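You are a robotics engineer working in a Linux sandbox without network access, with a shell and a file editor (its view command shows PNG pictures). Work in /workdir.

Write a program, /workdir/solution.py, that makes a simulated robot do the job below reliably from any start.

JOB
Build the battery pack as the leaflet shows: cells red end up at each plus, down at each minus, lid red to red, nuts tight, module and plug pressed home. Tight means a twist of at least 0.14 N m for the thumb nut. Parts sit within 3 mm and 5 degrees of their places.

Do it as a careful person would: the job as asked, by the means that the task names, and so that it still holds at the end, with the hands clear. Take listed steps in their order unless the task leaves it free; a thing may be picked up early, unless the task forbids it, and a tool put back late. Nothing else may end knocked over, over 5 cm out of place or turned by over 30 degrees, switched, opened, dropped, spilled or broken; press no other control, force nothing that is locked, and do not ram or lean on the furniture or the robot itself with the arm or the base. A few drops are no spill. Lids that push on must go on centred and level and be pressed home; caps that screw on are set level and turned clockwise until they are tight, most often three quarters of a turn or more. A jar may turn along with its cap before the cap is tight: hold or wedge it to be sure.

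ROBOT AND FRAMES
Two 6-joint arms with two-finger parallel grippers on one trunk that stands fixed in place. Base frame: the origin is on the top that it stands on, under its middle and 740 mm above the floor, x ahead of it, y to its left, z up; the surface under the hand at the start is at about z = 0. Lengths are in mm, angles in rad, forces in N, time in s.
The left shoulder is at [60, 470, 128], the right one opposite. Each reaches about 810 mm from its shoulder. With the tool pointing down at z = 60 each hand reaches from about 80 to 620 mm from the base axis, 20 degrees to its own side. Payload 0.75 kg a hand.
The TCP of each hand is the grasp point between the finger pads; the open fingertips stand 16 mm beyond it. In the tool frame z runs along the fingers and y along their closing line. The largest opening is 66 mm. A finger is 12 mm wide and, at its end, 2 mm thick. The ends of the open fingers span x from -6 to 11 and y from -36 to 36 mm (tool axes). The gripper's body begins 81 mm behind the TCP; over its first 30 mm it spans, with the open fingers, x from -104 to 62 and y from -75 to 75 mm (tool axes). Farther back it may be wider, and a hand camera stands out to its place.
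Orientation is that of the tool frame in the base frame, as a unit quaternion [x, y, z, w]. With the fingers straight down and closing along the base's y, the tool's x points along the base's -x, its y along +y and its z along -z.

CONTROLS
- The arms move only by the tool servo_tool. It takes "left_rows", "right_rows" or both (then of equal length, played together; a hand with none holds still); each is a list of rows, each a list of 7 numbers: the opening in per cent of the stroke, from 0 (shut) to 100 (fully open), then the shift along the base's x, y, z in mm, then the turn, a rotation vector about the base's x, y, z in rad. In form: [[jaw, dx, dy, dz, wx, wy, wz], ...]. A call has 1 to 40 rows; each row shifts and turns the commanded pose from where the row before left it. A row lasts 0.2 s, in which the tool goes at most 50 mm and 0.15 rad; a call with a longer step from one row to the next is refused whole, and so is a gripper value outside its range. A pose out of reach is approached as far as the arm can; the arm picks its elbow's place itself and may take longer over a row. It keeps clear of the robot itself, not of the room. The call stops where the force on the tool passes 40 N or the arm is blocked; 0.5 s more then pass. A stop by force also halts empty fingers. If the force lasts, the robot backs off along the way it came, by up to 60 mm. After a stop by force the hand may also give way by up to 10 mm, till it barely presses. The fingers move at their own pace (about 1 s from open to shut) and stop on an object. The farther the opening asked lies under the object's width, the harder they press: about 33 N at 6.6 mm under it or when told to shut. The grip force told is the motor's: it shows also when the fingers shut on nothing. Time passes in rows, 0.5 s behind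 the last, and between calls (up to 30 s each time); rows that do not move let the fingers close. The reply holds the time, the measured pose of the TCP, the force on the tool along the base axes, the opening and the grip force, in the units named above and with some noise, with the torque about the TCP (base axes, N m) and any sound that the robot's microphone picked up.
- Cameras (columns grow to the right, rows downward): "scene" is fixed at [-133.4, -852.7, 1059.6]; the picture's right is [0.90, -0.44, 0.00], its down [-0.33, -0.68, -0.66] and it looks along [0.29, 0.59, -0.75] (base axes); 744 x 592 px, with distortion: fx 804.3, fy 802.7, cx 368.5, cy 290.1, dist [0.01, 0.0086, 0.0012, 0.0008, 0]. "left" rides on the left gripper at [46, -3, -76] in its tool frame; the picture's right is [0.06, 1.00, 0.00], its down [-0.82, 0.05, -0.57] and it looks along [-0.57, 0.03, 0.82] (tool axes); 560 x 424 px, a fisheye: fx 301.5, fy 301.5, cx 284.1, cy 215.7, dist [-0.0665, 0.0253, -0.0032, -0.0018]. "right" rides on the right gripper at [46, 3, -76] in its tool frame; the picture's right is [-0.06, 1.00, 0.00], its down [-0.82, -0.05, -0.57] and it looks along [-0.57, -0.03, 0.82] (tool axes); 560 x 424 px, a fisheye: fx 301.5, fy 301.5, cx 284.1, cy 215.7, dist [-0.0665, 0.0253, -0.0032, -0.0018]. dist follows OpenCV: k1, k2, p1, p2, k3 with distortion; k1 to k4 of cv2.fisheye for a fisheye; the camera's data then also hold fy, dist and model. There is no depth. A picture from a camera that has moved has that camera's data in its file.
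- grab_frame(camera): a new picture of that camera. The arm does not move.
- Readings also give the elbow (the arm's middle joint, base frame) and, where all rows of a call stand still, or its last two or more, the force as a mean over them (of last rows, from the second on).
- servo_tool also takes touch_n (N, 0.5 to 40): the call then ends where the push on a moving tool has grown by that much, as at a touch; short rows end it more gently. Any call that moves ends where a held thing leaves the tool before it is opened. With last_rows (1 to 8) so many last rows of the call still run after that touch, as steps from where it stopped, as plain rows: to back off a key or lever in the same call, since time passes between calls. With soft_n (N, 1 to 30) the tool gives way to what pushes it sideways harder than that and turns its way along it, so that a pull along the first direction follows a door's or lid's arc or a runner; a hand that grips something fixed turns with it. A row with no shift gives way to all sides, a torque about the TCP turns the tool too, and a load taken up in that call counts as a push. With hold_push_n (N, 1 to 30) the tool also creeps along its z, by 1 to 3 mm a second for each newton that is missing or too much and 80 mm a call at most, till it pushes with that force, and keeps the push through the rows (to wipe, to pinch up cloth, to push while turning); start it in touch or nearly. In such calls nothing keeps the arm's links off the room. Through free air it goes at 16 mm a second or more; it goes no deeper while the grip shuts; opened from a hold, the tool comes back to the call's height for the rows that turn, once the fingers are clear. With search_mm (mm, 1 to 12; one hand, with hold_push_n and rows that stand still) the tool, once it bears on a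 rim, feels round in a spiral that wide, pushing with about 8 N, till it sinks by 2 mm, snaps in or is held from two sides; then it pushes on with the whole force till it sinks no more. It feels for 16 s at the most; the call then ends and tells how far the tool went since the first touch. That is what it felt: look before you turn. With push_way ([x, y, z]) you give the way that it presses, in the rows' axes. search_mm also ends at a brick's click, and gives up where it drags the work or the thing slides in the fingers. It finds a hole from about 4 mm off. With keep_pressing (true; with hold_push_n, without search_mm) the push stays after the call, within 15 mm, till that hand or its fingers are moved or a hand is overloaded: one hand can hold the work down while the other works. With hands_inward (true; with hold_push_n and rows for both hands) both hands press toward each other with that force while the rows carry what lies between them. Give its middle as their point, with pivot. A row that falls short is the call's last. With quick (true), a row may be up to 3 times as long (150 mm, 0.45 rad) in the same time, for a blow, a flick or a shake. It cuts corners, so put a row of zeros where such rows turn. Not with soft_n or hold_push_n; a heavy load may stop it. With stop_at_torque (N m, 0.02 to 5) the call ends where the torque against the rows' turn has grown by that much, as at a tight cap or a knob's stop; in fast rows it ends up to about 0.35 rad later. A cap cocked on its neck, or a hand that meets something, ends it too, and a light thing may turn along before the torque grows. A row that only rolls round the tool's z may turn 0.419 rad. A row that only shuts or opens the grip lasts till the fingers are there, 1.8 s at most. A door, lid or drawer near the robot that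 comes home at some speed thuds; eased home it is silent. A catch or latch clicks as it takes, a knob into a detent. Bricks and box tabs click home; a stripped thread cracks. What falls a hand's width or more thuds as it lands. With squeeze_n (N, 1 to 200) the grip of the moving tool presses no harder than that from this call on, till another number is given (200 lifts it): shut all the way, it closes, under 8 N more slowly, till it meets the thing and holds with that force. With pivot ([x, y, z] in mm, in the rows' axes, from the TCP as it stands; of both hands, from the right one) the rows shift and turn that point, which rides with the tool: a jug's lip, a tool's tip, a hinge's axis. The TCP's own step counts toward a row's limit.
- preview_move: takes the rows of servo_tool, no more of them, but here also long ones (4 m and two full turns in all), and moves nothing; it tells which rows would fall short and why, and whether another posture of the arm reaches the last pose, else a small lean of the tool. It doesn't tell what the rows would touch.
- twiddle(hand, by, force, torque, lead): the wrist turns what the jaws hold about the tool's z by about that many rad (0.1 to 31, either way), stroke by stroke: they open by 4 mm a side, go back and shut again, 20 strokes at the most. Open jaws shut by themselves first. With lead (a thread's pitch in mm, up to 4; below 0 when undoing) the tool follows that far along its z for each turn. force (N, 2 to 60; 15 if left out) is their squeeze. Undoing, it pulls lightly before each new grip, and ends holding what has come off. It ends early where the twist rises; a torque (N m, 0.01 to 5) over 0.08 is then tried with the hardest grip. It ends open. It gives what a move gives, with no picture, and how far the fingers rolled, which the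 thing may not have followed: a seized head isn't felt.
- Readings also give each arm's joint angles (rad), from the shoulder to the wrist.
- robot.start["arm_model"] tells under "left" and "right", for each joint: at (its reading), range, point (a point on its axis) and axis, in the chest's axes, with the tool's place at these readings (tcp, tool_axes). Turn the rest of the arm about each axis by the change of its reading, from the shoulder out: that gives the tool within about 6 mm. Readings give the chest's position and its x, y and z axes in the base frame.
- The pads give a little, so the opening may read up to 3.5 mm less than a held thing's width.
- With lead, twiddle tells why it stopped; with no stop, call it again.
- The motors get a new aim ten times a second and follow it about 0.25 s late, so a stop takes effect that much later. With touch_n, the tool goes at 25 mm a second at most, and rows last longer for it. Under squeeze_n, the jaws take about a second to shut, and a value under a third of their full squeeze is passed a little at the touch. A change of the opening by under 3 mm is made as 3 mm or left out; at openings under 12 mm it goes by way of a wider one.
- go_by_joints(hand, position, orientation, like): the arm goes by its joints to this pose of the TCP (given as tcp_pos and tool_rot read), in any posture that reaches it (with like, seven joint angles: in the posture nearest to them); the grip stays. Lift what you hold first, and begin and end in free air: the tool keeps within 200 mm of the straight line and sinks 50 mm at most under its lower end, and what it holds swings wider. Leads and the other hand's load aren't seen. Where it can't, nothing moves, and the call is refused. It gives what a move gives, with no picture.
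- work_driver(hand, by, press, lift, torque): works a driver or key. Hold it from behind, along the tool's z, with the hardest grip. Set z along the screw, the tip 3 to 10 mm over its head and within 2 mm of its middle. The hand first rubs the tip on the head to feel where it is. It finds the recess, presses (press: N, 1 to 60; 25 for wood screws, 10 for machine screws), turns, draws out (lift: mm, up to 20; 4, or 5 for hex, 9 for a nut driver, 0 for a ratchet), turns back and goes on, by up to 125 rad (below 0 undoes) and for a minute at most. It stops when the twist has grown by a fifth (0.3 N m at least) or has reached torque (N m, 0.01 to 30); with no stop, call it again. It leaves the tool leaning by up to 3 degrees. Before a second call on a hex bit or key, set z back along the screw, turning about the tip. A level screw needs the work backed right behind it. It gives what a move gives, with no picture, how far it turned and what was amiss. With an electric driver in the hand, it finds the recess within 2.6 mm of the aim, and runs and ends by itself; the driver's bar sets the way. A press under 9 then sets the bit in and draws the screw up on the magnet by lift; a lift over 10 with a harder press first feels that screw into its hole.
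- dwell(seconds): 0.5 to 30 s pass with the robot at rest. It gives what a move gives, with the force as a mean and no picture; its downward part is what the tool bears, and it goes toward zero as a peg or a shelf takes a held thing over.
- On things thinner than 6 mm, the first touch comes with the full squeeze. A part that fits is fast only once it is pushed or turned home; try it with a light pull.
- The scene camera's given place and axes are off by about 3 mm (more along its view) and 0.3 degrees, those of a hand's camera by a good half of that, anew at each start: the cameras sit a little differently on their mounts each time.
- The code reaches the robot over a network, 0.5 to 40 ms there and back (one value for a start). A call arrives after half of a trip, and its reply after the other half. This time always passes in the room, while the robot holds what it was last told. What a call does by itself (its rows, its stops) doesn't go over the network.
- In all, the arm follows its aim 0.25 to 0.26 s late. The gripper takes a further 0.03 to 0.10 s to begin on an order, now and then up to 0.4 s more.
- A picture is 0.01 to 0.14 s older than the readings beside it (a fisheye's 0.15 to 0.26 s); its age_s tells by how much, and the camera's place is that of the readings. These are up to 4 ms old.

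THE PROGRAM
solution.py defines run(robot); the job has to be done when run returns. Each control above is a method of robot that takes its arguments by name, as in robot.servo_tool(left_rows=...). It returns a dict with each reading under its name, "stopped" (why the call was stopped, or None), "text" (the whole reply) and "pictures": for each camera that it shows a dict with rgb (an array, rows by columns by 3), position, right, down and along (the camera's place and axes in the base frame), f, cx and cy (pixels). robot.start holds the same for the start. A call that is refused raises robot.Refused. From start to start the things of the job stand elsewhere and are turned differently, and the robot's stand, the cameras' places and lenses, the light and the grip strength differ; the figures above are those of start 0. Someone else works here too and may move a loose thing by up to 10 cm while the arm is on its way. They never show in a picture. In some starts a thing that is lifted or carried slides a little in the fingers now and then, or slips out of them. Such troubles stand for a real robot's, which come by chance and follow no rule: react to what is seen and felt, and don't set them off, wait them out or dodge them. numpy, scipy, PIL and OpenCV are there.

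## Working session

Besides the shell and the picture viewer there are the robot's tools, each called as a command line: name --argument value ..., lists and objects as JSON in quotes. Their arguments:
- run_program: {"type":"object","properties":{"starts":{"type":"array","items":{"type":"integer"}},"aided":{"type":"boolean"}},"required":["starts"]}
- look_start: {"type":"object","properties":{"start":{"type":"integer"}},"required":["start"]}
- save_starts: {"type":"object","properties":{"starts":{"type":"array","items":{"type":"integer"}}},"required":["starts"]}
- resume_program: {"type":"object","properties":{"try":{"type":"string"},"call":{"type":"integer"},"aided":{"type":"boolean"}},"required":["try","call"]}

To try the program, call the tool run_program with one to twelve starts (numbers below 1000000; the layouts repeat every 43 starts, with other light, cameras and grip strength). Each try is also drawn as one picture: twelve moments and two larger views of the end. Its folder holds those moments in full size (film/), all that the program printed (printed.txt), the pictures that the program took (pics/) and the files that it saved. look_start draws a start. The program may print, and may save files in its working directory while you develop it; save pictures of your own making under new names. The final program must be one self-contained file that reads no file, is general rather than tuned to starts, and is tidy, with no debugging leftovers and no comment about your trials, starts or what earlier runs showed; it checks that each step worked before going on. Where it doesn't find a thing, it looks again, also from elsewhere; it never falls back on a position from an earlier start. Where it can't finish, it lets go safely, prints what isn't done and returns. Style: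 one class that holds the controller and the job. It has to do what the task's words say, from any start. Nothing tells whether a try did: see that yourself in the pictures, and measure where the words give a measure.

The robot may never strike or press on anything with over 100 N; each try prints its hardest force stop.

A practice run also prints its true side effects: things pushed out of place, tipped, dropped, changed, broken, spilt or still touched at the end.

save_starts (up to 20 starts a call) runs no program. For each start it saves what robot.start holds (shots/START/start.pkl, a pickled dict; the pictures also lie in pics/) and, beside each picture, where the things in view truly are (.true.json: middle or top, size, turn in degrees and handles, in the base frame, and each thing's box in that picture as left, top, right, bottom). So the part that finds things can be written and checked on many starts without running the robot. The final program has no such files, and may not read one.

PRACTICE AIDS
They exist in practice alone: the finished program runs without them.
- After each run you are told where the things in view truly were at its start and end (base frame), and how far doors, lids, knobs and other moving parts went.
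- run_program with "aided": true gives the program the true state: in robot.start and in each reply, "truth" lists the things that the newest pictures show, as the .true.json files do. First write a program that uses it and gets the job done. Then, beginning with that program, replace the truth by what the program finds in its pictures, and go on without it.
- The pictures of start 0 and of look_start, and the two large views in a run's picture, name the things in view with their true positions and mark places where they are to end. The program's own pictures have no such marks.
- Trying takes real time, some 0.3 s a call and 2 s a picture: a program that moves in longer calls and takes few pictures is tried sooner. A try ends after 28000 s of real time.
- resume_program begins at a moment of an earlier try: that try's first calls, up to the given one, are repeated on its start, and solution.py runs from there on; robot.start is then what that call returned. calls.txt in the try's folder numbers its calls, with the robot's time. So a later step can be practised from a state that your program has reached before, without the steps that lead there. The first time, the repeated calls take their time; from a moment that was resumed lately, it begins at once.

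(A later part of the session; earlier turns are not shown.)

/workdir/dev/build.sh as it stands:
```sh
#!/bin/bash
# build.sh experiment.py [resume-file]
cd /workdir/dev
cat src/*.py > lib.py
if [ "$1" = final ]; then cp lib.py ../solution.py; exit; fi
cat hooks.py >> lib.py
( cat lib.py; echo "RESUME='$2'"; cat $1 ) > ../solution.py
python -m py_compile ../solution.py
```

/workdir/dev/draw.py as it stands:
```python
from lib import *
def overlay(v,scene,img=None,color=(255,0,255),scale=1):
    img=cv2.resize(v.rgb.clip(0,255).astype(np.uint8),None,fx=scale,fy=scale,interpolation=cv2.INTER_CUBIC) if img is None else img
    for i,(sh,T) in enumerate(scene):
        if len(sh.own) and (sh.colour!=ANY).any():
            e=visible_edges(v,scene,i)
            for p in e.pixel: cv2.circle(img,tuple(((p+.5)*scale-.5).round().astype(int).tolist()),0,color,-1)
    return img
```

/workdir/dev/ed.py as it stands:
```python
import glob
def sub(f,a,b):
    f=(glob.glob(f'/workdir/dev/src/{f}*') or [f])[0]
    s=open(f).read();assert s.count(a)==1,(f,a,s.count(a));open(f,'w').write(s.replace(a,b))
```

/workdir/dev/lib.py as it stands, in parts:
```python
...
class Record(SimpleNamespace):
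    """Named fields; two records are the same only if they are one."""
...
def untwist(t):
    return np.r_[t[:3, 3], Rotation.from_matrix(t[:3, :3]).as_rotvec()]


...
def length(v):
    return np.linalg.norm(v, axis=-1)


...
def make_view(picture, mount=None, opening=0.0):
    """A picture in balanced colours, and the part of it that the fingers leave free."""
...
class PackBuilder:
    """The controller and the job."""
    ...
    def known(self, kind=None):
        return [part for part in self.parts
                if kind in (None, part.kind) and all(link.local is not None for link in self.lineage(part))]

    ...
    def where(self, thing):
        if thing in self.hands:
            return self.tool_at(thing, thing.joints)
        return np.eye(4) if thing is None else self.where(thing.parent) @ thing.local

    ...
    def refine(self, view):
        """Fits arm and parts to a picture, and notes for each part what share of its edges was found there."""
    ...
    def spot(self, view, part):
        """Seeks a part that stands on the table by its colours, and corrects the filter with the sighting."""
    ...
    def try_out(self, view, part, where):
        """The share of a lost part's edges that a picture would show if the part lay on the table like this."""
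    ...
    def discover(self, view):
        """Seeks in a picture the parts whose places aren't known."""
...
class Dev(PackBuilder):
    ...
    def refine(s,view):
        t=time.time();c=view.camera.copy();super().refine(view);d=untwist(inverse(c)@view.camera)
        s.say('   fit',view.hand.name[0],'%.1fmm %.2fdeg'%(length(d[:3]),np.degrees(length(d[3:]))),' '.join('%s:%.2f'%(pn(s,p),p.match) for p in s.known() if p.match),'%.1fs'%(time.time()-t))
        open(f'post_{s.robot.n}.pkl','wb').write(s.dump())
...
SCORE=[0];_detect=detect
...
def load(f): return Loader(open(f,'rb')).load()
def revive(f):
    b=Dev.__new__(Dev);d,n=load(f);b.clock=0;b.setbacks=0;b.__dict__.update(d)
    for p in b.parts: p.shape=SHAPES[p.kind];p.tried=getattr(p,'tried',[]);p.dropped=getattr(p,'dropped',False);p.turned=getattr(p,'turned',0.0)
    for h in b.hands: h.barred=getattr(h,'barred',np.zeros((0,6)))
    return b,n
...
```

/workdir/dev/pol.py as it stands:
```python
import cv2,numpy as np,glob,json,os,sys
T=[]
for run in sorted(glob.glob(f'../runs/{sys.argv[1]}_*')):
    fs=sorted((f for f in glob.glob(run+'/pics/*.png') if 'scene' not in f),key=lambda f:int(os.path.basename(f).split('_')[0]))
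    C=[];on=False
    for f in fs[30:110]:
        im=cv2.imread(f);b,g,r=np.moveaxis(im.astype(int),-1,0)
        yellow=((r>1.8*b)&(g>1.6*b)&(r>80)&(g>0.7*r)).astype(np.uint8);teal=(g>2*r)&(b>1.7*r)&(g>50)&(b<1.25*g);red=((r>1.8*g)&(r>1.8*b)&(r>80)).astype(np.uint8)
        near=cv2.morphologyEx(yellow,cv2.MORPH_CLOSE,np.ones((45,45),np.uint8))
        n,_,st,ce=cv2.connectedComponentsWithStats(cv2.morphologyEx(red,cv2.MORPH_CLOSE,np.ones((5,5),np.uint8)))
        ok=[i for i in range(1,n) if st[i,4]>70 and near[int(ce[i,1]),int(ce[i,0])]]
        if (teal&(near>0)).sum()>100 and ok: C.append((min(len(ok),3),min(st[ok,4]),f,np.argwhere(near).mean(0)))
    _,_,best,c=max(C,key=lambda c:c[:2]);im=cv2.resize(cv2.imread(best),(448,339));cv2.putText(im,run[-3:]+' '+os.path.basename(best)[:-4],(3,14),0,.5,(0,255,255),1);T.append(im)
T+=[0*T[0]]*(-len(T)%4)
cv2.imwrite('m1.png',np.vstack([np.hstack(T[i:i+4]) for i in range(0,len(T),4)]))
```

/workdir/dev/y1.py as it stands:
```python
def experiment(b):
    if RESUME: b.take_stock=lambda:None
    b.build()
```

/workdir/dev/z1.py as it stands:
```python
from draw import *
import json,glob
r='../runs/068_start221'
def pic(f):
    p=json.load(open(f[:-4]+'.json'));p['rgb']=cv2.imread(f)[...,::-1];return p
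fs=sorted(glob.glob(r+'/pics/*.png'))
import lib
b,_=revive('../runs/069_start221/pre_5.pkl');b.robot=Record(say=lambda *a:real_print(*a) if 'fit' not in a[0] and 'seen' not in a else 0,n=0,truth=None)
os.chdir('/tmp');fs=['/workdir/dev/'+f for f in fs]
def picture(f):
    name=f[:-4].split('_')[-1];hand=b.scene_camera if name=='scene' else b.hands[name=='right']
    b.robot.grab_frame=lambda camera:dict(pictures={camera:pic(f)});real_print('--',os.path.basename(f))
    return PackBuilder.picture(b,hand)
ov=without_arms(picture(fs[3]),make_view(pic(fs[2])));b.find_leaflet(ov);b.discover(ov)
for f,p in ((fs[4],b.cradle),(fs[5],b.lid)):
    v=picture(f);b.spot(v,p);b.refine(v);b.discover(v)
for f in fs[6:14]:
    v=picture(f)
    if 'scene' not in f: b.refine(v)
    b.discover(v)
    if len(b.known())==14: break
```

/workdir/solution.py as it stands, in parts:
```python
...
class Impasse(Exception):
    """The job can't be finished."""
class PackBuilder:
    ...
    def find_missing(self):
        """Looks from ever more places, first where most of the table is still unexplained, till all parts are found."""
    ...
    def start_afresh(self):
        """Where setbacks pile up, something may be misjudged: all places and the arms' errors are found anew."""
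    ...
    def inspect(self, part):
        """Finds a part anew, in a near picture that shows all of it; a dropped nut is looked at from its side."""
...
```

```bash
cd /workdir/dev; export OMP_NUM_THREADS=1; sed -i 's/n=0,truth=None)/n=0,truth=None,start={})/' z1.py; cat >> z1.py <<'E'
    real_print('stand',b.stand.local is not None and (b.where(b.stand)[:3,3].round(),np.degrees(untwist(b.where(b.stand))[5]).round(),b.stand.match))
E
python z1.py | cut -c1-150
```

```text
-- 007_scene.pngTraceback (most recent call last):
  File "/workdir/dev/z1.py", line 14, in <module>
    ov=without_arms(picture(fs[3]),make_view(pic(fs[2])));b.find_leaflet(ov);b.discover(ov)
                                                          ~~~~~~~~~~~~~~^^^^
  File "/workdir/dev/lib.py", line 2071, in f
    if t is not None: s.say(' ',name,*t)
                      ~~~~~^^^^^^^^^^^^^
  File "/workdir/dev/lib.py", line 2081, in say
    def say(s,*a): s.robot.say(*a)
                   ~~~~~~~~~~~^^^^
  File "/workdir/dev/z1.py", line 8, in <lambda>
    b,_=revive('../runs/069_start221/pre_5.pkl');b.robot=Record(say=lambda *a:real_print(*a) if 'fit' not in a[0] and 'seen' not in a else 0,n=0,truth=None,start={})
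                                                                                                                      ^^^^^^^^^^^^^^^
ValueError: The truth value of an array with more than one element is ambiguous. Use a.any() or a.all()
```

```bash
cd /workdir/dev; export OMP_NUM_THREADS=1; sed -i "s/and 'seen' not in a else/and 'seen' not in str(a) else/" z1.py; python z1.py 2>&1 | cut -c1-150
```

```text
-- 007_scene.png
  find_leaflet [468.  25. 133.] -95.0 [] False
  spot s cr0 True 0.99 [169. -31.   0.] None
  spot s st1 False 0.68
  spot s ce2 False 0.67
  spot s sp8 True 1.00 [  69. -236.    0.] None
  spot s li9 True 1.00 [ 268. -250.    0.] None
  spot s nu10 True 0.99 [ 342. -263.    0.] None
  spot s nu11 True 0.98 [314. -90.   0.] None
  spot s mo12 True 0.84 [308. 395.   0.] None
  try_out pl13 tilt 90 0.89 []
  try_out pl13 tilt 0 0.39 []
  spot s pl13 True 0.89 [ 441. -271.    6.] None
-- 010_left.png
  spot l cr0 True 0.96 [171. -31.  -0.] None
  spot l st1 False 0.21
  spot l ce2 False 0.65
-- 014_right.png
  spot r li9 True 1.00 [ 268. -246.    0.] None
  spot r st1 False 0.27
  spot r ce2 False 0.22
-- 017_scene.png
  spot s st1 False 0.66
  spot s ce2 False 0.68
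stand False
-- 020_left.png
  spot l st1 False 0.45
  spot l ce2 True 1.00 [310. 202.   9.] None
  spot l ce3 False 0.60
stand False
-- 024_right.png
  spot r st1 False 0.24
  spot r ce3 False 0.22
stand False
-- 027_right.png
  spot r st1 False 0.22
  spot r ce3 False 0.22
stand False
-- 031_right.png
  spot r st1 False 0.35
  spot r ce3 False 0.25
stand False
-- 037_left.png
  spot l st1 True 0.94 [163. 219.   0.] None
  count_cells [('ce3', -1), ('ce4', -1), ('ce5', 1), ('ce6', 1), ('ce7', -1)]
```

```bash
cd /workdir/dev; export OMP_NUM_THREADS=1; cat > z2.py <<'E'
from draw import *
import json,glob
def pic(f):
    p=json.load(open(f[:-4]+'.json'));p['rgb']=cv2.imread(f)[...,::-1];return p
fs=sorted(glob.glob('/workdir/runs/068_start221/pics/*.png'))
b,_=revive('../runs/069_start221/post_12.pkl');b.robot=Record(say=lambda *a:0,n=0,truth=None,start={});os.chdir('/tmp')
for f in fs[7:]:
    name=f[:-4].split('_')[-1];hand=b.scene_camera if name=='scene' else b.hands[name=='right']
    b.robot.grab_frame=lambda camera:dict(pictures={camera:pic(f)});v=PackBuilder.picture(b,hand)
    if name!='scene': b.refine(v)
    b.discover(v);real_print(os.path.basename(f),len(b.known('cell')),b.where(b.stand)[:2,3].round(),np.degrees(untwist(b.where(b.stand))[5]).round(),b.stand.match,end='; ')
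    if len(b.known())==14: break
E
python z2.py; echo; cat > z3.py <<'E'
from draw import *
import json,glob
dirs=sorted(glob.glob('/workdir/shots/*'),key=lambda d:int(d.split('/')[-1]));os.chdir('/tmp')
for d in dirs[int(sys.argv[1])::2]:
    st=pickle.load(open(d+'/start.pkl','rb'));b=PackBuilder(Record(start=st));tr=json.load(open(d+'/pics/000_scene.true.json'));tr=tr if isinstance(tr,list) else list(tr.values())[0]
    v=make_view(st['pictures']['scene']);v.hand=b.scene_camera;v.camera=b.where(v.hand)
    b.spot(v,b.cradle);ok=b.spot(v,b.stand);sc=SCORE[0];t=[t['centre'] for t in tr if t['name']=='cell stand']
    if ok:
        w=b.where(b.stand);b.stand.local=None;m=b.try_out(v,b.stand,w)
        real_print(d.split('/')[-1],'%.2f/%.2f/%.0f'%(sc,m,length(w[:2,3]-t[0][:2]) if t else -1),end='  ')
E
(python z3.py 0 > /tmp/z30 2>&1 &  python z3.py 1 > /tmp/z31 2>&1; wait); cat /tmp/z30 /tmp/z31 | tail -8
```

```text
020_left.png 5 [154. 194.] 29.0 0.62; 024_right.png 5 [154. 194.] 29.0 None; 027_right.png 5 [154. 194.] 29.0 None; 031_right.png 5 [154. 194.] 29.0 None; 037_left.png 6 [155. 194.] 29.0 0.3036649214659686; 
    b.spot(v,b.cradle);ok=b.spot(v,b.stand);sc=SCORE[0];t=[t['centre'] for t in tr if t['name']=='cell stand']
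                                                                                ^^
TypeError: 'float' object is not iterable
Traceback (most recent call last):
  File "/workdir/dev/z3.py", line 7, in <module>
    b.spot(v,b.cradle);ok=b.spot(v,b.stand);sc=SCORE[0];t=[t['centre'] for t in tr if t['name']=='cell stand']
                                                                                ^^
TypeError: 'float' object is not iterable
```

```bash
cd /workdir/dev; export OMP_NUM_THREADS=1; sed -i "s/else list(tr.values())\[0\]/else [x for x in tr.values() if isinstance(x,list)][0]/" z3.py; (python z3.py 0 > /tmp/z30 2>&1 &  python z3.py 1 > /tmp/z31 2>&1; wait); cat /tmp/z30 /tmp/z31 | tail -8; echo; cat > z4.py <<'E'
from draw import *
import json,glob
def pic(f):
    p=json.load(open(f[:-4]+'.json'));p['rgb']=cv2.imread(f)[...,::-1];return p
for seed in range(8):
    b,_=revive('/workdir/runs/069_start221/post_10.pkl');b.robot=Record(say=lambda *a:0,n=0,truth=None,start={},grab_frame=lambda camera:dict(pictures={camera:pic('/workdir/runs/068_start221/pics/017_scene.png')}));os.chdir('/tmp')
    b.random=np.random.default_rng(seed);v=PackBuilder.picture(b,b.scene_camera);ok=b.spot(v,b.stand);sc=SCORE[0]
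    if ok: w=b.where(b.stand);b.stand.local=None;real_print('%.2f'%sc,w[:2,3].round(),np.degrees(untwist(w)[5]).round(),'%.2f'%b.try_out(v,b.stand,w))
    else: real_print('no %.2f'%sc)
E
python z4.py
```

```text
    st=pickle.load(open(d+'/start.pkl','rb'));b=PackBuilder(Record(start=st));tr=json.load(open(d+'/pics/000_scene.true.json'));tr=tr if isinstance(tr,list) else [x for x in tr.values() if isinstance(x,list)][0]
                                                                                           ~~~~^^^^^^^^^^^^^^^^^^^^^^^^^^^^^^^
FileNotFoundError: [Errno 2] No such file or directory: '/workdir/shots/2/pics/000_scene.true.json'
1 0.80/0.45/3  7 0.89/0.53/5  Traceback (most recent call last):
  File "/workdir/dev/z3.py", line 5, in <module>
    st=pickle.load(open(d+'/start.pkl','rb'));b=PackBuilder(Record(start=st));tr=json.load(open(d+'/pics/000_scene.true.json'));tr=tr if isinstance(tr,list) else [x for x in tr.values() if isinstance(x,list)][0]
                                                                                           ~~~~^^^^^^^^^^^^^^^^^^^^^^^^^^^^^^^
FileNotFoundError: [Errno 2] No such file or directory: '/workdir/shots/9/pics/000_scene.true.json'

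no 0.67
0.70 [185. 211.] 37.0 0.22
0.69 [182. 210.] 35.0 0.23
no 0.66
0.72 [184. 210.] -147.0 0.24
0.68 [158. 196.] 30.0 0.17
0.69 [183. 210.] 36.0 0.22
no 0.68
```

```bash
cd /workdir/dev; export OMP_NUM_THREADS=1; sed -i "s/^    st=pickle.load/    if not os.path.exists(d+'\/pics\/000_scene.true.json'): continue\n    st=pickle.load/" z3.py; (python z3.py 0 > /tmp/z30 2>&1 &  python z3.py 1 > /tmp/z31 2>&1; wait); cat /tmp/z30 /tmp/z31 | tail -4 | cut -c1-1200
```

```text
0 0.87/0.40/6  4 0.91/0.49/13  16 0.86/0.53/9  18 0.88/0.51/6  20 0.90/0.57/3  24 0.89/0.62/3  28 0.86/0.49/6  30 0.86/0.60/7  32 0.89/0.47/5  38 0.89/0.52/-1  40 0.92/0.44/5  44 0.86/0.44/4  1 0.80/0.45/3  7 0.89/0.53/5  17 0.87/0.51/7  21 0.89/0.44/4  27 0.80/0.52/7  31 0.84/0.56/6  33 0.90/0.51/2  35 0.90/0.54/6  37 0.87/0.54/4  39 0.86/0.53/11  
```

```bash
cd /workdir/dev; export OMP_NUM_THREADS=1; cp final_v3.txt /tmp/; cat > p3.py <<'E'
from ed import sub
sub('65','''        if score < (0.68 if riders else 0.8):
            part.hint''','''        fair = riders and 0.68 < score < 0.8 and (part.local is not None or self.try_out(view, part, seen) > 0.3)
        if score < 0.8 and not fair:
            part.hint''')
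sub('65','''        """Looks from ever more places, first where most of the table is still unexplained, till all parts are found."""''',
'''        """Looks from ever more places, first where most of the table is unexplained; tells if all parts are found."""''')
sub('65','''            if not missing:
                return
            if attempt % 12 == 0:''','''            if not missing:
                break
            if attempt and missing[0].kind == "cell" and self.stand.rough:
                self.inspect(self.stand)
                continue
            if attempt % 12 == 0:''')
sub('65','''        raise Impasse("can't find the " + ", ".join(part.kind for part in self.parts if part.local is None))
''','''        return self.known() == self.parts
''')
sub('65','''"""Where setbacks pile up, something may be misjudged: all places and the arms' errors are found anew."""''',
'''"""Where the work is stuck, something may be misjudged: all places and the arms' errors are found anew."""''')
sub('70','''        if self.setbacks > 3:
            self.start_afresh()
        self.find_missing()
''','''        if self.setbacks > 3 or not self.find_missing():
            self.start_afresh()
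            if not self.find_missing():
                raise Impasse("can't find the " + ", ".join(part.kind for part in self.parts if part.local is None))
''')
E
python p3.py; ./build.sh y1.py; python z4.py; ./build.sh final; awk 'length>120' ../solution.py; sed -n '/def find_missing/,/def take_stock/p' ../solution.py; cp ../solution.py final_v4.txt
```

```text
no 0.67
no 0.70
no 0.69
no 0.66
no 0.72
no 0.68
no 0.69
no 0.68
    def find_missing(self):
        """Looks from ever more places, first where most of the table is unexplained; tells if all parts are found."""
        grid = np.moveaxis(np.mgrid[-60:580:15, -540:541:15, 5:6], 0, -1)[:, :, 0]
        unseen = np.zeros(grid.shape[:2])

        def near(point, reach):
            return np.exp(-(length(grid - point * (X + Y)) / reach) ** 2)

        for attempt in range(24):
            missing = [part for part in self.parts if part.local is None]
            if not missing:
                break
            if attempt and missing[0].kind == "cell" and self.stand.rough:
                self.inspect(self.stand)
                continue
            if attempt % 12 == 0:
                unseen = (near(250 * X, 450) + 0.2) * (gaps_to(self.fixtures, grid) > 5)
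                view = self.overview()
                for part in missing:
                    part.dropped |= attempt > 0
            else:
                worth = unseen * (1 + sum(30 * near(part.hint, 90) for part in missing if part.hint is not None))
                target = grid.reshape(-1, 3)[cv2.GaussianBlur(worth, (0, 0), 2).argmax()]
                unseen *= 1 - 0.9 * near(target, 90)
                view = self.view_of(target + 60 * np.array([X, -X, Y, -Y, 0 * X]))
                if view is None:
                    continue
                self.refine(view)
            self.discover(view)
            bare = cv2.erode(colour_maps(view, self.scene())[TABLE] * view.free, np.ones((5, 5)))
            unseen *= 1 - 0.95 * bare[pixels_of(view, grid)] * in_range(view, grid)
        return self.known() == self.parts

    def take_stock(self):
```

run_program --starts '[221,264,233,234,235,237,238,239,240,241,242,243]'

```text
start 221: the program ran to its end; ended at 1297 s after 640 calls; force stops 0; side effects: none; picture: runs/070_start221/film.png
truly, at the start (base frame, mm): cell cradle middle [175.0, -32.0, 45.0], turned 36.0 degrees; teal cell middle [183.0, 227.0, 38.0], turned -61.0 degrees; teal cell middle [130.0, 241.0, 38.0], turned -11.0 degrees; teal cell middle [166.0, 175.0, 38.0], turned 39.0 degrees; teal cell middle [148.0, 208.0, 38.0], turned 89.0 degrees; teal cell middle [314.0, 200.0, 9.0], turned -22.0 degrees; teal cell middle [201.0, 194.0, 38.0], turned -171.0 degrees; yellow cell spacer middle [75.0, -234.0, 6.0], turned -88.0 degrees; contact lid middle [274.0, -249.0, 10.0], turned -103.0 degrees; thumb nut middle [322.0, -89.0, 8.0], turned 83.0 degrees; thumb nut middle [351.0, -261.0, 8.0], turned 27.0 degrees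; blue protection module middle [314.0, 397.0, 9.0], turned -98.0 degrees; orange link plug middle [462.0, -280.0, 6.0], turned 48.0 degrees; battery pack leaflet middle [507.0, 24.0, 133.0], turned -94.0 degrees; cell stand middle [166.0, 218.0, 10.0], turned -61.0 degrees
truly, at the end (base frame, mm): cell cradle middle [178.0, -36.0, 45.0], turned 35.0 degrees; teal cell middle [133.0, -67.0, 42.0], turned -179.0 degrees; yellow cell spacer middle [179.0, -36.0, 69.0], turned -145.0 degrees; contact lid middle [178.0, -36.0, 84.0], turned 35.0 degrees; thumb nut middle [114.0, -81.0, 93.0], turned 65.0 degrees; thumb nut middle [243.0, 9.0, 93.0], turned 57.0 degrees; blue protection module middle [161.0, -49.0, 95.0], turned 35.0 degrees; orange link plug middle [207.0, -15.0, 102.0], turned -145.0 degrees; cell stand middle [167.0, 218.0, 10.0], turned -62.0 degrees

start 264: the program ran to its end; ended at 1264 s after 639 calls; force stops 0; side effects: none; picture: runs/070_start264/film.png
truly, at the start (base frame, mm): cell cradle middle [175.0, -32.0, 45.0], turned 36.0 degrees; teal cell middle [183.0, 227.0, 38.0], turned -61.0 degrees; teal cell middle [130.0, 241.0, 38.0], turned -11.0 degrees; teal cell middle [166.0, 175.0, 38.0], turned 39.0 degrees; teal cell middle [148.0, 208.0, 38.0], turned 89.0 degrees; teal cell middle [314.0, 200.0, 9.0], turned -22.0 degrees; teal cell middle [201.0, 194.0, 38.0], turned -171.0 degrees; yellow cell spacer middle [75.0, -234.0, 6.0], turned -88.0 degrees; contact lid middle [274.0, -249.0, 10.0], turned -103.0 degrees; thumb nut middle [322.0, -89.0, 8.0], turned 83.0 degrees; thumb nut middle [351.0, -261.0, 8.0], turned 27.0 degrees; blue protection module middle [314.0, 397.0, 9.0],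 turned -98.0 degrees; orange link plug middle [462.0, -280.0, 6.0], turned 48.0 degrees; battery pack leaflet middle [507.0, 24.0, 133.0], turned -94.0 degrees; cell stand middle [166.0, 218.0, 10.0], turned -61.0 degrees
truly, at the end (base frame, mm): cell cradle middle [181.0, -37.0, 45.0], turned 35.0 degrees; teal cell middle [137.0, -69.0, 42.0], turned -179.0 degrees; yellow cell spacer middle [182.0, -38.0, 69.0], turned -145.0 degrees; contact lid middle [182.0, -38.0, 84.0], turned 35.0 degrees; thumb nut middle [117.0, -83.0, 93.0], turned 77.0 degrees; thumb nut middle [246.0, 8.0, 93.0], turned 56.0 degrees; blue protection module middle [164.0, -50.0, 95.0], turned 35.0 degrees; orange link plug middle [211.0, -17.0, 102.0], turned -146.0 degrees; cell stand middle [165.0, 218.0, 10.0], turned -61.0 degrees
Setback: the right arm was stopped: stopped in row 5 (right hand): the held thing left the tool; the commanded pose is now the measured one

start 233: the program ran to its end; ended at 1155 s after 577 calls; force stops 0; side effects: none; picture: runs/070_start233/film.png
truly, at the start (base frame, mm): cell cradle middle [198.0, 76.0, 45.0], turned 134.0 degrees; teal cell middle [153.0, 286.0, 38.0], turned -85.0 degrees; teal cell middle [110.0, 321.0, 38.0], turned -35.0 degrees; teal cell middle [117.0, 245.0, 38.0], turned 15.0 degrees; teal cell middle [114.0, 283.0, 38.0], turned 65.0 degrees; teal cell middle [237.0, 301.0, 9.0], turned -138.0 degrees; teal cell middle [157.0, 248.0, 38.0], turned 165.0 degrees; yellow cell spacer middle [146.0, -144.0, 6.0], turned -117.0 degrees; contact lid middle [266.0, -138.0, 10.0], turned -89.0 degrees; thumb nut middle [326.0, -45.0, 8.0], turned -143.0 degrees; thumb nut middle [327.0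, -155.0, 8.0], turned -19.0 degrees; blue protection module middle [257.0, 476.0, 9.0], turned 120.0 degrees; orange link plug middle [264.0, -282.0, 6.0], turned -105.0 degrees; battery pack leaflet middle [511.0, 70.0, 133.0], turned -86.0 degrees; cell stand middle [134.0, 284.0, 10.0], turned -85.0 degrees
truly, at the end (base frame, mm): cell cradle middle [196.0, 75.0, 45.0], turned 132.0 degrees; teal cell middle [158.0, 116.0, 42.0], turned -13.0 degrees; yellow cell spacer middle [196.0, 76.0, 69.0], turned 132.0 degrees; contact lid middle [197.0, 76.0, 84.0], turned 132.0 degrees; thumb nut middle [143.0, 134.0, 93.0], turned -3.0 degrees; thumb nut middle [249.0, 17.0, 93.0], turned -42.0 degrees; blue protection module middle [211.0, 60.0, 95.0], turned 132.0 degrees; orange link plug middle [173.0, 102.0, 103.0], turned 132.0 degrees; cell stand middle [134.0, 284.0, 10.0], turned -85.0 degrees

start 234: the program ran to its end; ended at 1364 s after 703 calls; force stops 0; side effects: none; picture: runs/070_start234/film.png
truly, at the start (base frame, mm): cell cradle middle [169.0, 44.0, 45.0], turned 171.0 degrees; teal cell middle [178.0, 288.0, 38.0], turned -65.0 degrees; teal cell middle [126.0, 306.0, 38.0], turned -15.0 degrees; teal cell middle [158.0, 237.0, 38.0], turned 35.0 degrees; teal cell middle [142.0, 271.0, 38.0], turned 85.0 degrees; teal cell middle [322.0, 373.0, 9.0], turned 10.0 degrees; teal cell middle [194.0, 254.0, 38.0], turned -175.0 degrees; yellow cell spacer middle [149.0, -102.0, 6.0], turned 173.0 degrees; contact lid middle [315.0, -146.0, 10.0], turned -87.0 degrees; thumb nut middle [321.0, 20.0, 8.0], turned 111.0 degrees; thumb nut middle [366.0, -38.0, 8.0], turned -106.0 degrees; blue protection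 module middle [207.0, 425.0, 9.0], turned 42.0 degrees; orange link plug middle [297.0, -270.0, 6.0], turned -159.0 degrees; battery pack leaflet middle [539.0, -4.0, 133.0], turned -93.0 degrees; cell stand middle [160.0, 280.0, 10.0], turned -65.0 degrees
truly, at the end (base frame, mm): cell cradle middle [166.0, 30.0, 45.0], turned 169.0 degrees; teal cell middle [177.0, 28.0, 42.0], turned -153.0 degrees; teal cell middle [112.0, 40.0, 42.0], turned 39.0 degrees; teal cell middle [220.0, 19.0, 42.0], turned 135.0 degrees; teal cell middle [155.0, 32.0, 42.0], turned 136.0 degrees; teal cell middle [134.0, 36.0, 42.0], turned -109.0 degrees; teal cell middle [198.0, 24.0, 42.0], turned -136.0 degrees; yellow cell spacer middle [166.0, 30.0, 69.0], turned 168.0 degrees; contact lid middle [166.0, 30.0, 84.0], turned 169.0 degrees; thumb nut middle [88.0, 45.0, 93.0], turned 162.0 degrees; thumb nut middle [243.0, 14.0, 93.0], turned -144.0 degrees; blue protection module middle [188.0, 26.0, 95.0], turned 169.0 degrees; orange link plug middle [131.0, 37.0, 102.0], turned 170.0 degrees; cell stand middle [160.0, 280.0, 10.0], turned -65.0 degrees
Setback: the right arm was stopped: stopped in row 10 (right hand): the held thing left the tool; the commanded pose is now the measured one
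Setback: the module is not where it was

start 235: the program ran to its end; ended at 1417 s after 722 calls; force stops 0; side effects: none; picture: runs/070_start235/film.png
truly, at the start (base frame, mm): cell cradle middle [335.0, -77.0, 45.0], turned -95.0 degrees; teal cell middle [181.0, 151.0, 38.0], turned -54.0 degrees; teal cell middle [126.0, 158.0, 38.0], turned -4.0 degrees; teal cell middle [171.0, 97.0, 38.0], turned 46.0 degrees; teal cell middle [149.0, 128.0, 38.0], turned 96.0 degrees; teal cell middle [318.0, 165.0, 9.0], turned 0.0 degrees; teal cell middle [203.0, 121.0, 38.0], turned -164.0 degrees; yellow cell spacer middle [105.0, -165.0, 6.0], turned 32.0 degrees; contact lid middle [261.0, -382.0, 10.0], turned 118.0 degrees; thumb nut middle [259.0, -133.0, 8.0], turned 117.0 degrees; thumb nut middle [399.0, -322.0, 8.0], turned 116.0 degrees; blue protection module middle [236.0, 301.0, 9.0], turned -79.0 degrees; orange link plug middle [379.0, -390.0, 6.0], turned -121.0 degrees; battery pack leaflet middle [536.0, -10.0, 133.0], turned -82.0 degrees; cell stand middle [165.0, 140.0, 10.0], turned -54.0 degrees
truly, at the end (base frame, mm): cell cradle middle [330.0, -75.0, 45.0], turned -90.0 degrees; teal cell middle [330.0, -64.0, 42.0], turned -45.0 degrees; teal cell middle [330.0, -42.0, 42.0], turned -40.0 degrees; teal cell middle [330.0, -20.0, 42.0], turned 55.0 degrees; teal cell middle [330.0, -86.0, 42.0], turned 103.0 degrees; teal cell middle [330.0, -108.0, 42.0], turned -160.0 degrees; teal cell middle [330.0, -130.0, 42.0], turned -158.0 degrees; yellow cell spacer middle [330.0, -75.0, 69.0], turned 90.0 degrees; contact lid middle [330.0, -75.0, 84.0], turned -90.0 degrees; thumb nut middle [330.0,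 -154.0, 93.0], turned -74.0 degrees; thumb nut middle [330.0, 4.0, 93.0], turned -88.0 degrees; blue protection module middle [330.0, -53.0, 95.0], turned -89.0 degrees; orange link plug middle [330.0, -111.0, 102.0], turned 90.0 degrees; cell stand middle [163.0, 136.0, 10.0], turned -54.0 degrees

start 237: the program ran to its end; ended at 1221 s after 646 calls; force stops 0; side effects: none; picture: runs/070_start237/film.png
truly, at the start (base frame, mm): cell cradle middle [164.0, 37.0, 45.0], turned -18.0 degrees; teal cell middle [272.0, 302.0, 38.0], turned -96.0 degrees; teal cell middle [236.0, 344.0, 38.0], turned -46.0 degrees; teal cell middle [228.0, 268.0, 38.0], turned 4.0 degrees; teal cell middle [232.0, 306.0, 38.0], turned 54.0 degrees; teal cell middle [276.0, 339.0, 38.0], turned 104.0 degrees; teal cell middle [268.0, 264.0, 38.0], turned 154.0 degrees; yellow cell spacer middle [83.0, -119.0, 6.0], turned -164.0 degrees; contact lid middle [280.0, -175.0, 10.0], turned -92.0 degrees; thumb nut middle [339.0, -107.0, 8.0], turned -144.0 degrees; thumb nut middle [381.0, -37.0, 8.0], turned 57.0 degrees; blue protection module middle [364.0, 445.0, 9.0], turned -85.0 degrees; orange link plug middle [394.0, -229.0, 6.0], turned 53.0 degrees; battery pack leaflet middle [534.0, 124.0, 133.0], turned -83.0 degrees; cell stand middle [252.0, 304.0, 10.0], turned -96.0 degrees
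truly, at the end (base frame, mm): cell cradle middle [162.0, 29.0, 45.0], turned -19.0 degrees; teal cell middle [151.0, 32.0, 42.0], turned -169.0 degrees; teal cell middle [214.0, 11.0, 42.0], turned -30.0 degrees; teal cell middle [193.0, 18.0, 42.0], turned 127.0 degrees; teal cell middle [172.0, 25.0, 42.0], turned 130.0 degrees; teal cell middle [110.0, 46.0, 42.0], turned 47.0 degrees; teal cell middle [131.0, 39.0, 42.0], turned -172.0 degrees; yellow cell spacer middle [161.0, 28.0, 69.0], turned -19.0 degrees; contact lid middle [162.0, 28.0, 84.0], turned -19.0 degrees; thumb nut middle [87.0, 55.0, 93.0], turned -168.0 degrees; thumb nut middle [237.0, 3.0, 93.0], turned 4.0 degrees; blue protection module middle [141.0, 35.0, 95.0], turned -20.0 degrees; orange link plug middle [196.0, 16.0, 103.0], turned 162.0 degrees; cell stand middle [252.0, 304.0, 10.0], turned -96.0 degrees; battery pack leaflet middle [534.0, 124.0, 133.0], turned -83.0 degrees

start 238: the program ran to its end; ended at 1230 s after 613 calls; force stops 0; side effects: none; picture: runs/070_start238/film.png
truly, at the start (base frame, mm): cell cradle middle [247.0, 23.0, 45.0], turned 90.0 degrees; teal cell middle [280.0, 215.0, 38.0], turned -90.0 degrees; teal cell middle [240.0, 253.0, 38.0], turned -40.0 degrees; teal cell middle [94.0, 28.0, 9.0], turned -172.0 degrees; teal cell middle [240.0, 215.0, 38.0], turned 60.0 degrees; teal cell middle [350.0, 284.0, 9.0], turned -127.0 degrees; teal cell middle [280.0, 177.0, 38.0], turned 160.0 degrees; yellow cell spacer middle [154.0, -180.0, 6.0], turned -110.0 degrees; contact lid middle [328.0, -202.0, 10.0], turned -92.0 degrees; thumb nut middle [370.0, -46.0, 8.0], turned -43.0 degrees; thumb nut middle [384.0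, -198.0, 8.0], turned -43.0 degrees; blue protection module middle [124.0, 256.0, 9.0], turned 168.0 degrees; orange link plug middle [425.0, -298.0, 6.0], turned 71.0 degrees; battery pack leaflet middle [523.0, 108.0, 133.0], turned -93.0 degrees; cell stand middle [260.0, 215.0, 10.0], turned -90.0 degrees
truly, at the end (base frame, mm): cell cradle middle [248.0, 22.0, 45.0], turned 89.0 degrees; teal cell middle [247.0, -33.0, 42.0], turned 134.0 degrees; teal cell middle [249.0, 77.0, 42.0], turned -86.0 degrees; teal cell middle [248.0, 55.0, 42.0], turned -180.0 degrees; teal cell middle [248.0, 33.0, 42.0], turned 57.0 degrees; teal cell middle [248.0, 11.0, 42.0], turned 46.0 degrees; teal cell middle [247.0, -11.0, 42.0], turned 114.0 degrees; yellow cell spacer middle [248.0, 22.0, 69.0], turned -91.0 degrees; contact lid middle [248.0, 23.0, 84.0], turned 89.0 degrees; thumb nut middle [249.0, 101.0, 93.0], turned -58.0 degrees; thumb nut middle [247.0, -57.0, 93.0], turned -30.0 degrees; blue protection module middle [248.0, 1.0, 95.0], turned 89.0 degrees; orange link plug middle [249.0, 58.0, 102.0], turned 90.0 degrees; cell stand middle [260.0, 215.0, 10.0], turned -90.0 degrees; battery pack leaflet middle [523.0, 108.0, 133.0], turned -93.0 degrees

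start 239: the program ran to its end; ended at 1551 s after 731 calls; force stops 0; side effects: none; picture: runs/070_start239/film.png
truly, at the start (base frame, mm): cell cradle middle [289.0, -16.0, 45.0], turned -85.0 degrees; teal cell middle [347.0, 150.0, 9.0], turned 174.0 degrees; teal cell middle [234.0, 260.0, 38.0], turned -49.0 degrees; teal cell middle [222.0, 185.0, 38.0], turned 1.0 degrees; teal cell middle [228.0, 223.0, 38.0], turned 51.0 degrees; teal cell middle [325.0, 266.0, 9.0], turned 27.0 degrees; teal cell middle [261.0, 179.0, 38.0], turned 151.0 degrees; yellow cell spacer middle [138.0, -36.0, 6.0], turned -90.0 degrees; contact lid middle [267.0, -269.0, 10.0], turned -116.0 degrees; thumb nut middle [397.0, -179.0, 8.0], turned -127.0 degrees; thumb nut middle [353.0, -188.0, 8.0], turned -101.0 degrees; blue protection module middle [194.0, 389.0, 9.0], turned 37.0 degrees; orange link plug middle [362.0, -294.0, 6.0], turned 176.0 degrees; battery pack leaflet middle [516.0, 106.0, 133.0], turned -81.0 degrees; cell stand middle [248.0, 220.0, 10.0], turned -99.0 degrees
truly, at the end (base frame, mm): cell cradle middle [287.0, -17.0, 45.0], turned -86.0 degrees; teal cell middle [286.0, -6.0, 42.0], turned -157.0 degrees; teal cell middle [291.0, -71.0, 42.0], turned -79.0 degrees; teal cell middle [283.0, 38.0, 42.0], turned 60.0 degrees; teal cell middle [288.0, -28.0, 42.0], turned 64.0 degrees; teal cell middle [289.0, -50.0, 42.0], turned 171.0 degrees; teal cell middle [284.0, 16.0, 42.0], turned 121.0 degrees; yellow cell spacer middle [286.0, -16.0, 69.0], turned -86.0 degrees; contact lid middle [286.0, -16.0, 84.0], turned -85.0 degrees; thumb nut middle [293.0, -95.0, 93.0], turned 154.0 degrees; thumb nut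 middle [281.0, 62.0, 93.0], turned -95.0 degrees; blue protection module middle [285.0, 6.0, 95.0], turned -86.0 degrees; orange link plug middle [290.0, -52.0, 102.0], turned 95.0 degrees; cell stand middle [248.0, 218.0, 10.0], turned -99.0 degrees; battery pack leaflet middle [516.0, 106.0, 133.0], turned -81.0 degrees

start 240: the program ran to its end; ended at 1279 s after 656 calls; force stops 0; side effects: none; picture: runs/070_start240/film.png
truly, at the start (base frame, mm): cell cradle middle [256.0, 32.0, 45.0], turned -107.0 degrees; teal cell middle [191.0, 212.0, 38.0], turned -97.0 degrees; teal cell middle [155.0, 255.0, 38.0], turned -47.0 degrees; teal cell middle [147.0, 179.0, 38.0], turned 3.0 degrees; teal cell middle [151.0, 217.0, 38.0], turned 53.0 degrees; teal cell middle [360.0, 323.0, 9.0], turned 67.0 degrees; teal cell middle [186.0, 175.0, 38.0], turned 153.0 degrees; yellow cell spacer middle [141.0, -41.0, 6.0], turned -95.0 degrees; contact lid middle [242.0, -209.0, 10.0], turned -96.0 degrees; thumb nut middle [379.0, 16.0, 8.0], turned 91.0 degrees; thumb nut middle [335.0, -138.0, 8.0], turned -81.0 degrees; blue protection module middle [375.0, 389.0, 9.0], turned 83.0 degrees; orange link plug middle [341.0, -206.0, 6.0], turned -87.0 degrees; battery pack leaflet middle [519.0, 40.0, 133.0], turned -91.0 degrees; cell stand middle [171.0, 215.0, 10.0], turned -97.0 degrees
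truly, at the end (base frame, mm): cell cradle middle [257.0, 32.0, 45.0], turned -107.0 degrees; teal cell middle [260.0, 43.0, 42.0], turned 133.0 degrees; teal cell middle [240.0, -21.0, 42.0], turned -88.0 degrees; teal cell middle [272.0, 85.0, 42.0], turned 37.0 degrees; teal cell middle [253.0, 21.0, 42.0], turned 42.0 degrees; teal cell middle [246.0, 0.0, 42.0], turned 169.0 degrees; teal cell middle [266.0, 63.0, 42.0], turned 113.0 degrees; yellow cell spacer middle [256.0, 32.0, 69.0], turned -107.0 degrees; contact lid middle [256.0, 33.0, 84.0], turned -107.0 degrees; thumb nut middle [280.0, 107.0, 93.0], turned 70.0 degrees; thumb nut middle [233.0, -43.0, 93.0], turned -101.0 degrees; blue protection module middle [263.0, 54.0, 95.0], turned -107.0 degrees; orange link plug middle [246.0, -2.0, 102.0], turned 74.0 degrees; cell stand middle [170.0, 215.0, 10.0], turned -97.0 degrees

start 241: the program ran to its end; ended at 1326 s after 642 calls; force stops 0; side effects: none; picture: runs/070_start241/film.png
truly, at the start (base frame, mm): cell cradle middle [262.0, 80.0, 45.0], turned 179.0 degrees; teal cell middle [321.0, 200.0, 38.0], turned -102.0 degrees; teal cell middle [290.0, 245.0, 38.0], turned -52.0 degrees; teal cell middle [274.0, 171.0, 38.0], turned -2.0 degrees; teal cell middle [282.0, 208.0, 38.0], turned 48.0 degrees; teal cell middle [397.0, 306.0, 9.0], turned 180.0 degrees; teal cell middle [313.0, 162.0, 38.0], turned 148.0 degrees; yellow cell spacer middle [90.0, -101.0, 6.0], turned -102.0 degrees; contact lid middle [239.0, -195.0, 10.0], turned -94.0 degrees; thumb nut middle [300.0, -16.0, 8.0], turned 17.0 degrees; thumb nut middle [315.0, -200.0, 8.0], turned 90.0 degrees; blue protection module middle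 [307.0, 316.0, 9.0], turned -78.0 degrees; orange link plug middle [425.0, -236.0, 6.0], turned 93.0 degrees; cell stand middle [301.0, 204.0, 10.0], turned -102.0 degrees; battery pack leaflet middle [528.0, 24.0, 133.0], turned -90.0 degrees
truly, at the end (base frame, mm): cell cradle middle [261.0, 85.0, 45.0], turned 177.0 degrees; teal cell middle [315.0, 82.0, 42.0], turned -139.0 degrees; teal cell middle [206.0, 88.0, 42.0], turned -14.0 degrees; teal cell middle [272.0, 85.0, 42.0], turned 142.0 degrees; teal cell middle [250.0, 86.0, 42.0], turned 146.0 degrees; teal cell middle [228.0, 87.0, 42.0], turned 165.0 degrees; teal cell middle [294.0, 83.0, 42.0], turned -176.0 degrees; yellow cell spacer middle [261.0, 85.0, 69.0], turned 176.0 degrees; contact lid middle [261.0, 86.0, 84.0], turned 177.0 degrees; thumb nut middle [340.0, 80.0, 93.0], turned -9.0 degrees; thumb nut middle [182.0, 90.0, 93.0], turned 51.0 degrees; blue protection module middle [283.0, 85.0, 95.0], turned 176.0 degrees; orange link plug middle [225.0, 88.0, 102.0], turned -5.0 degrees; cell stand middle [301.0, 204.0, 10.0], turned -102.0 degrees

start 242: the program ran to its end; ended at 1275 s after 616 calls; force stops 0; side effects: none; picture: runs/070_start242/film.png
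truly, at the start (base frame, mm): cell cradle middle [288.0, -29.0, 45.0], turned 180.0 degrees; teal cell middle [174.0, 117.0, 38.0], turned -100.0 degrees; teal cell middle [141.0, 162.0, 38.0], turned -50.0 degrees; teal cell middle [128.0, 87.0, 38.0], turned 0.0 degrees; teal cell middle [134.0, 124.0, 38.0], turned 50.0 degrees; teal cell middle [374.0, 146.0, 9.0], turned 87.0 degrees; teal cell middle [167.0, 80.0, 38.0], turned 150.0 degrees; yellow cell spacer middle [100.0, -179.0, 6.0], turned -112.0 degrees; contact lid middle [268.0, -353.0, 10.0], turned -68.0 degrees; thumb nut middle [373.0, -200.0, 8.0], turned 56.0 degrees; thumb nut middle [529.0, -290.0, 8.0], turned 10.0 degrees; blue protection module middle [266.0, 221.0, 9.0], turned 28.0 degrees; orange link plug middle [466.0, -437.0, 6.0], turned -136.0 degrees; battery pack leaflet middle [528.0, -38.0, 133.0], turned -98.0 degrees; cell stand middle [154.0, 121.0, 10.0], turned -100.0 degrees
truly, at the end (base frame, mm): cell cradle middle [289.0, -36.0, 45.0], turned 175.0 degrees; teal cell middle [299.0, -37.0, 42.0], turned 54.0 degrees; teal cell middle [234.0, -31.0, 42.0], turned 14.0 degrees; teal cell middle [343.0, -41.0, 42.0], turned -41.0 degrees; teal cell middle [278.0, -35.0, 42.0], turned 144.0 degrees; teal cell middle [256.0, -33.0, 42.0], turned 173.0 degrees; teal cell middle [322.0, -39.0, 42.0], turned 170.0 degrees; yellow cell spacer middle [289.0, -36.0, 69.0], turned 175.0 degrees; contact lid middle [289.0, -36.0, 84.0], turned 175.0 degrees; thumb nut middle [367.0, -44.0, 93.0], turned -117.0 degrees; thumb nut middle [210.0, -29.0, 93.0], turned 133.0 degrees; blue protection module middle [310.0, -38.0, 95.0], turned 175.0 degrees; orange link plug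 middle [252.0, -33.0, 102.0], turned 175.0 degrees

start 243: the program ran to its end; ended at 1324 s after 666 calls; force stops 0; side effects: none; picture: runs/070_start243/film.png
truly, at the start (base frame, mm): cell cradle middle [267.0, 36.0, 45.0], turned 102.0 degrees; teal cell middle [225.0, 226.0, 38.0], turned -88.0 degrees; teal cell middle [184.0, 262.0, 38.0], turned -38.0 degrees; teal cell middle [186.0, 186.0, 38.0], turned 12.0 degrees; teal cell middle [185.0, 224.0, 38.0], turned 62.0 degrees; teal cell middle [348.0, 247.0, 9.0], turned 65.0 degrees; teal cell middle [226.0, 188.0, 38.0], turned 162.0 degrees; yellow cell spacer middle [108.0, -153.0, 6.0], turned -99.0 degrees; contact lid middle [243.0, -182.0, 10.0], turned -57.0 degrees; thumb nut middle [420.0, -82.0, 8.0], turned -11.0 degrees; thumb nut middle [342.0, -193.0, 8.0], turned 152.0 degrees; blue protection module middle [205.0, 406.0, 9.0], turned -119.0 degrees; orange link plug middle [460.0, -278.0, 6.0], turned 172.0 degrees; cell stand middle [205.0, 225.0, 10.0], turned -88.0 degrees; battery pack leaflet middle [559.0, 2.0, 133.0], turned -90.0 degrees
truly, at the end (base frame, mm): cell cradle middle [267.0, 35.0, 45.0], turned 100.0 degrees; teal cell middle [270.0, 24.0, 42.0], turned 145.0 degrees; teal cell middle [258.0, 89.0, 42.0], turned -67.0 degrees; teal cell middle [278.0, -20.0, 42.0], turned 66.0 degrees; teal cell middle [266.0, 45.0, 42.0], turned 70.0 degrees; teal cell middle [261.0, 67.0, 42.0], turned 22.0 degrees; teal cell middle [273.0, 2.0, 42.0], turned 137.0 degrees; yellow cell spacer middle [268.0, 35.0, 69.0], turned -80.0 degrees; contact lid middle [268.0, 35.0, 84.0], turned 100.0 degrees; thumb nut middle [253.0, 112.0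, 93.0], turned -143.0 degrees; thumb nut middle [281.0, -43.0, 93.0], turned 125.0 degrees; blue protection module middle [272.0, 14.0, 95.0], turned 101.0 degrees; orange link plug middle [261.0, 70.0, 102.0], turned 100.0 degrees; cell stand middle [205.0, 225.0, 10.0], turned -88.0 degrees
```

```bash
cd /workdir/dev; export OMP_NUM_THREADS=1; python pol.py 070; python - <<'E'
import cv2,numpy as np,glob,os
T=[]
for run in sorted(glob.glob('../runs/070_*')):
    f=max((f for f in glob.glob(run+'/pics/*.png') if 'scene' not in f),key=lambda f:int(os.path.basename(f).split('_')[0]))
    im=cv2.imread(f)[0:230,110:450].copy();cv2.putText(im,run[-3:],(3,14),0,.5,(0,255,255),1);T.append(im)
cv2.imwrite('m2.png',np.vstack([np.hstack(T[i:i+4]) for i in range(0,len(T),4)]))
E
cmp ../solution.py final_v4.txt && cmp ../solution.py ../runs/070_start243/solution.py && echo same; grep -c . ../runs/070_*/printed.txt | tr '\n' ' '
```

```text
same
../runs/070_start221/printed.txt:0 ../runs/070_start233/printed.txt:0 ../runs/070_start234/printed.txt:2 ../runs/070_start235/printed.txt:0 ../runs/070_start237/printed.txt:0 ../runs/070_start238/printed.txt:0 ../runs/070_start239/printed.txt:0 ../runs/070_start240/printed.txt:0 ../runs/070_start241/printed.txt:0 ../runs/070_start242/printed.txt:0 ../runs/070_start243/printed.txt:0 ../runs/070_start264/printed.txt:1 
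```

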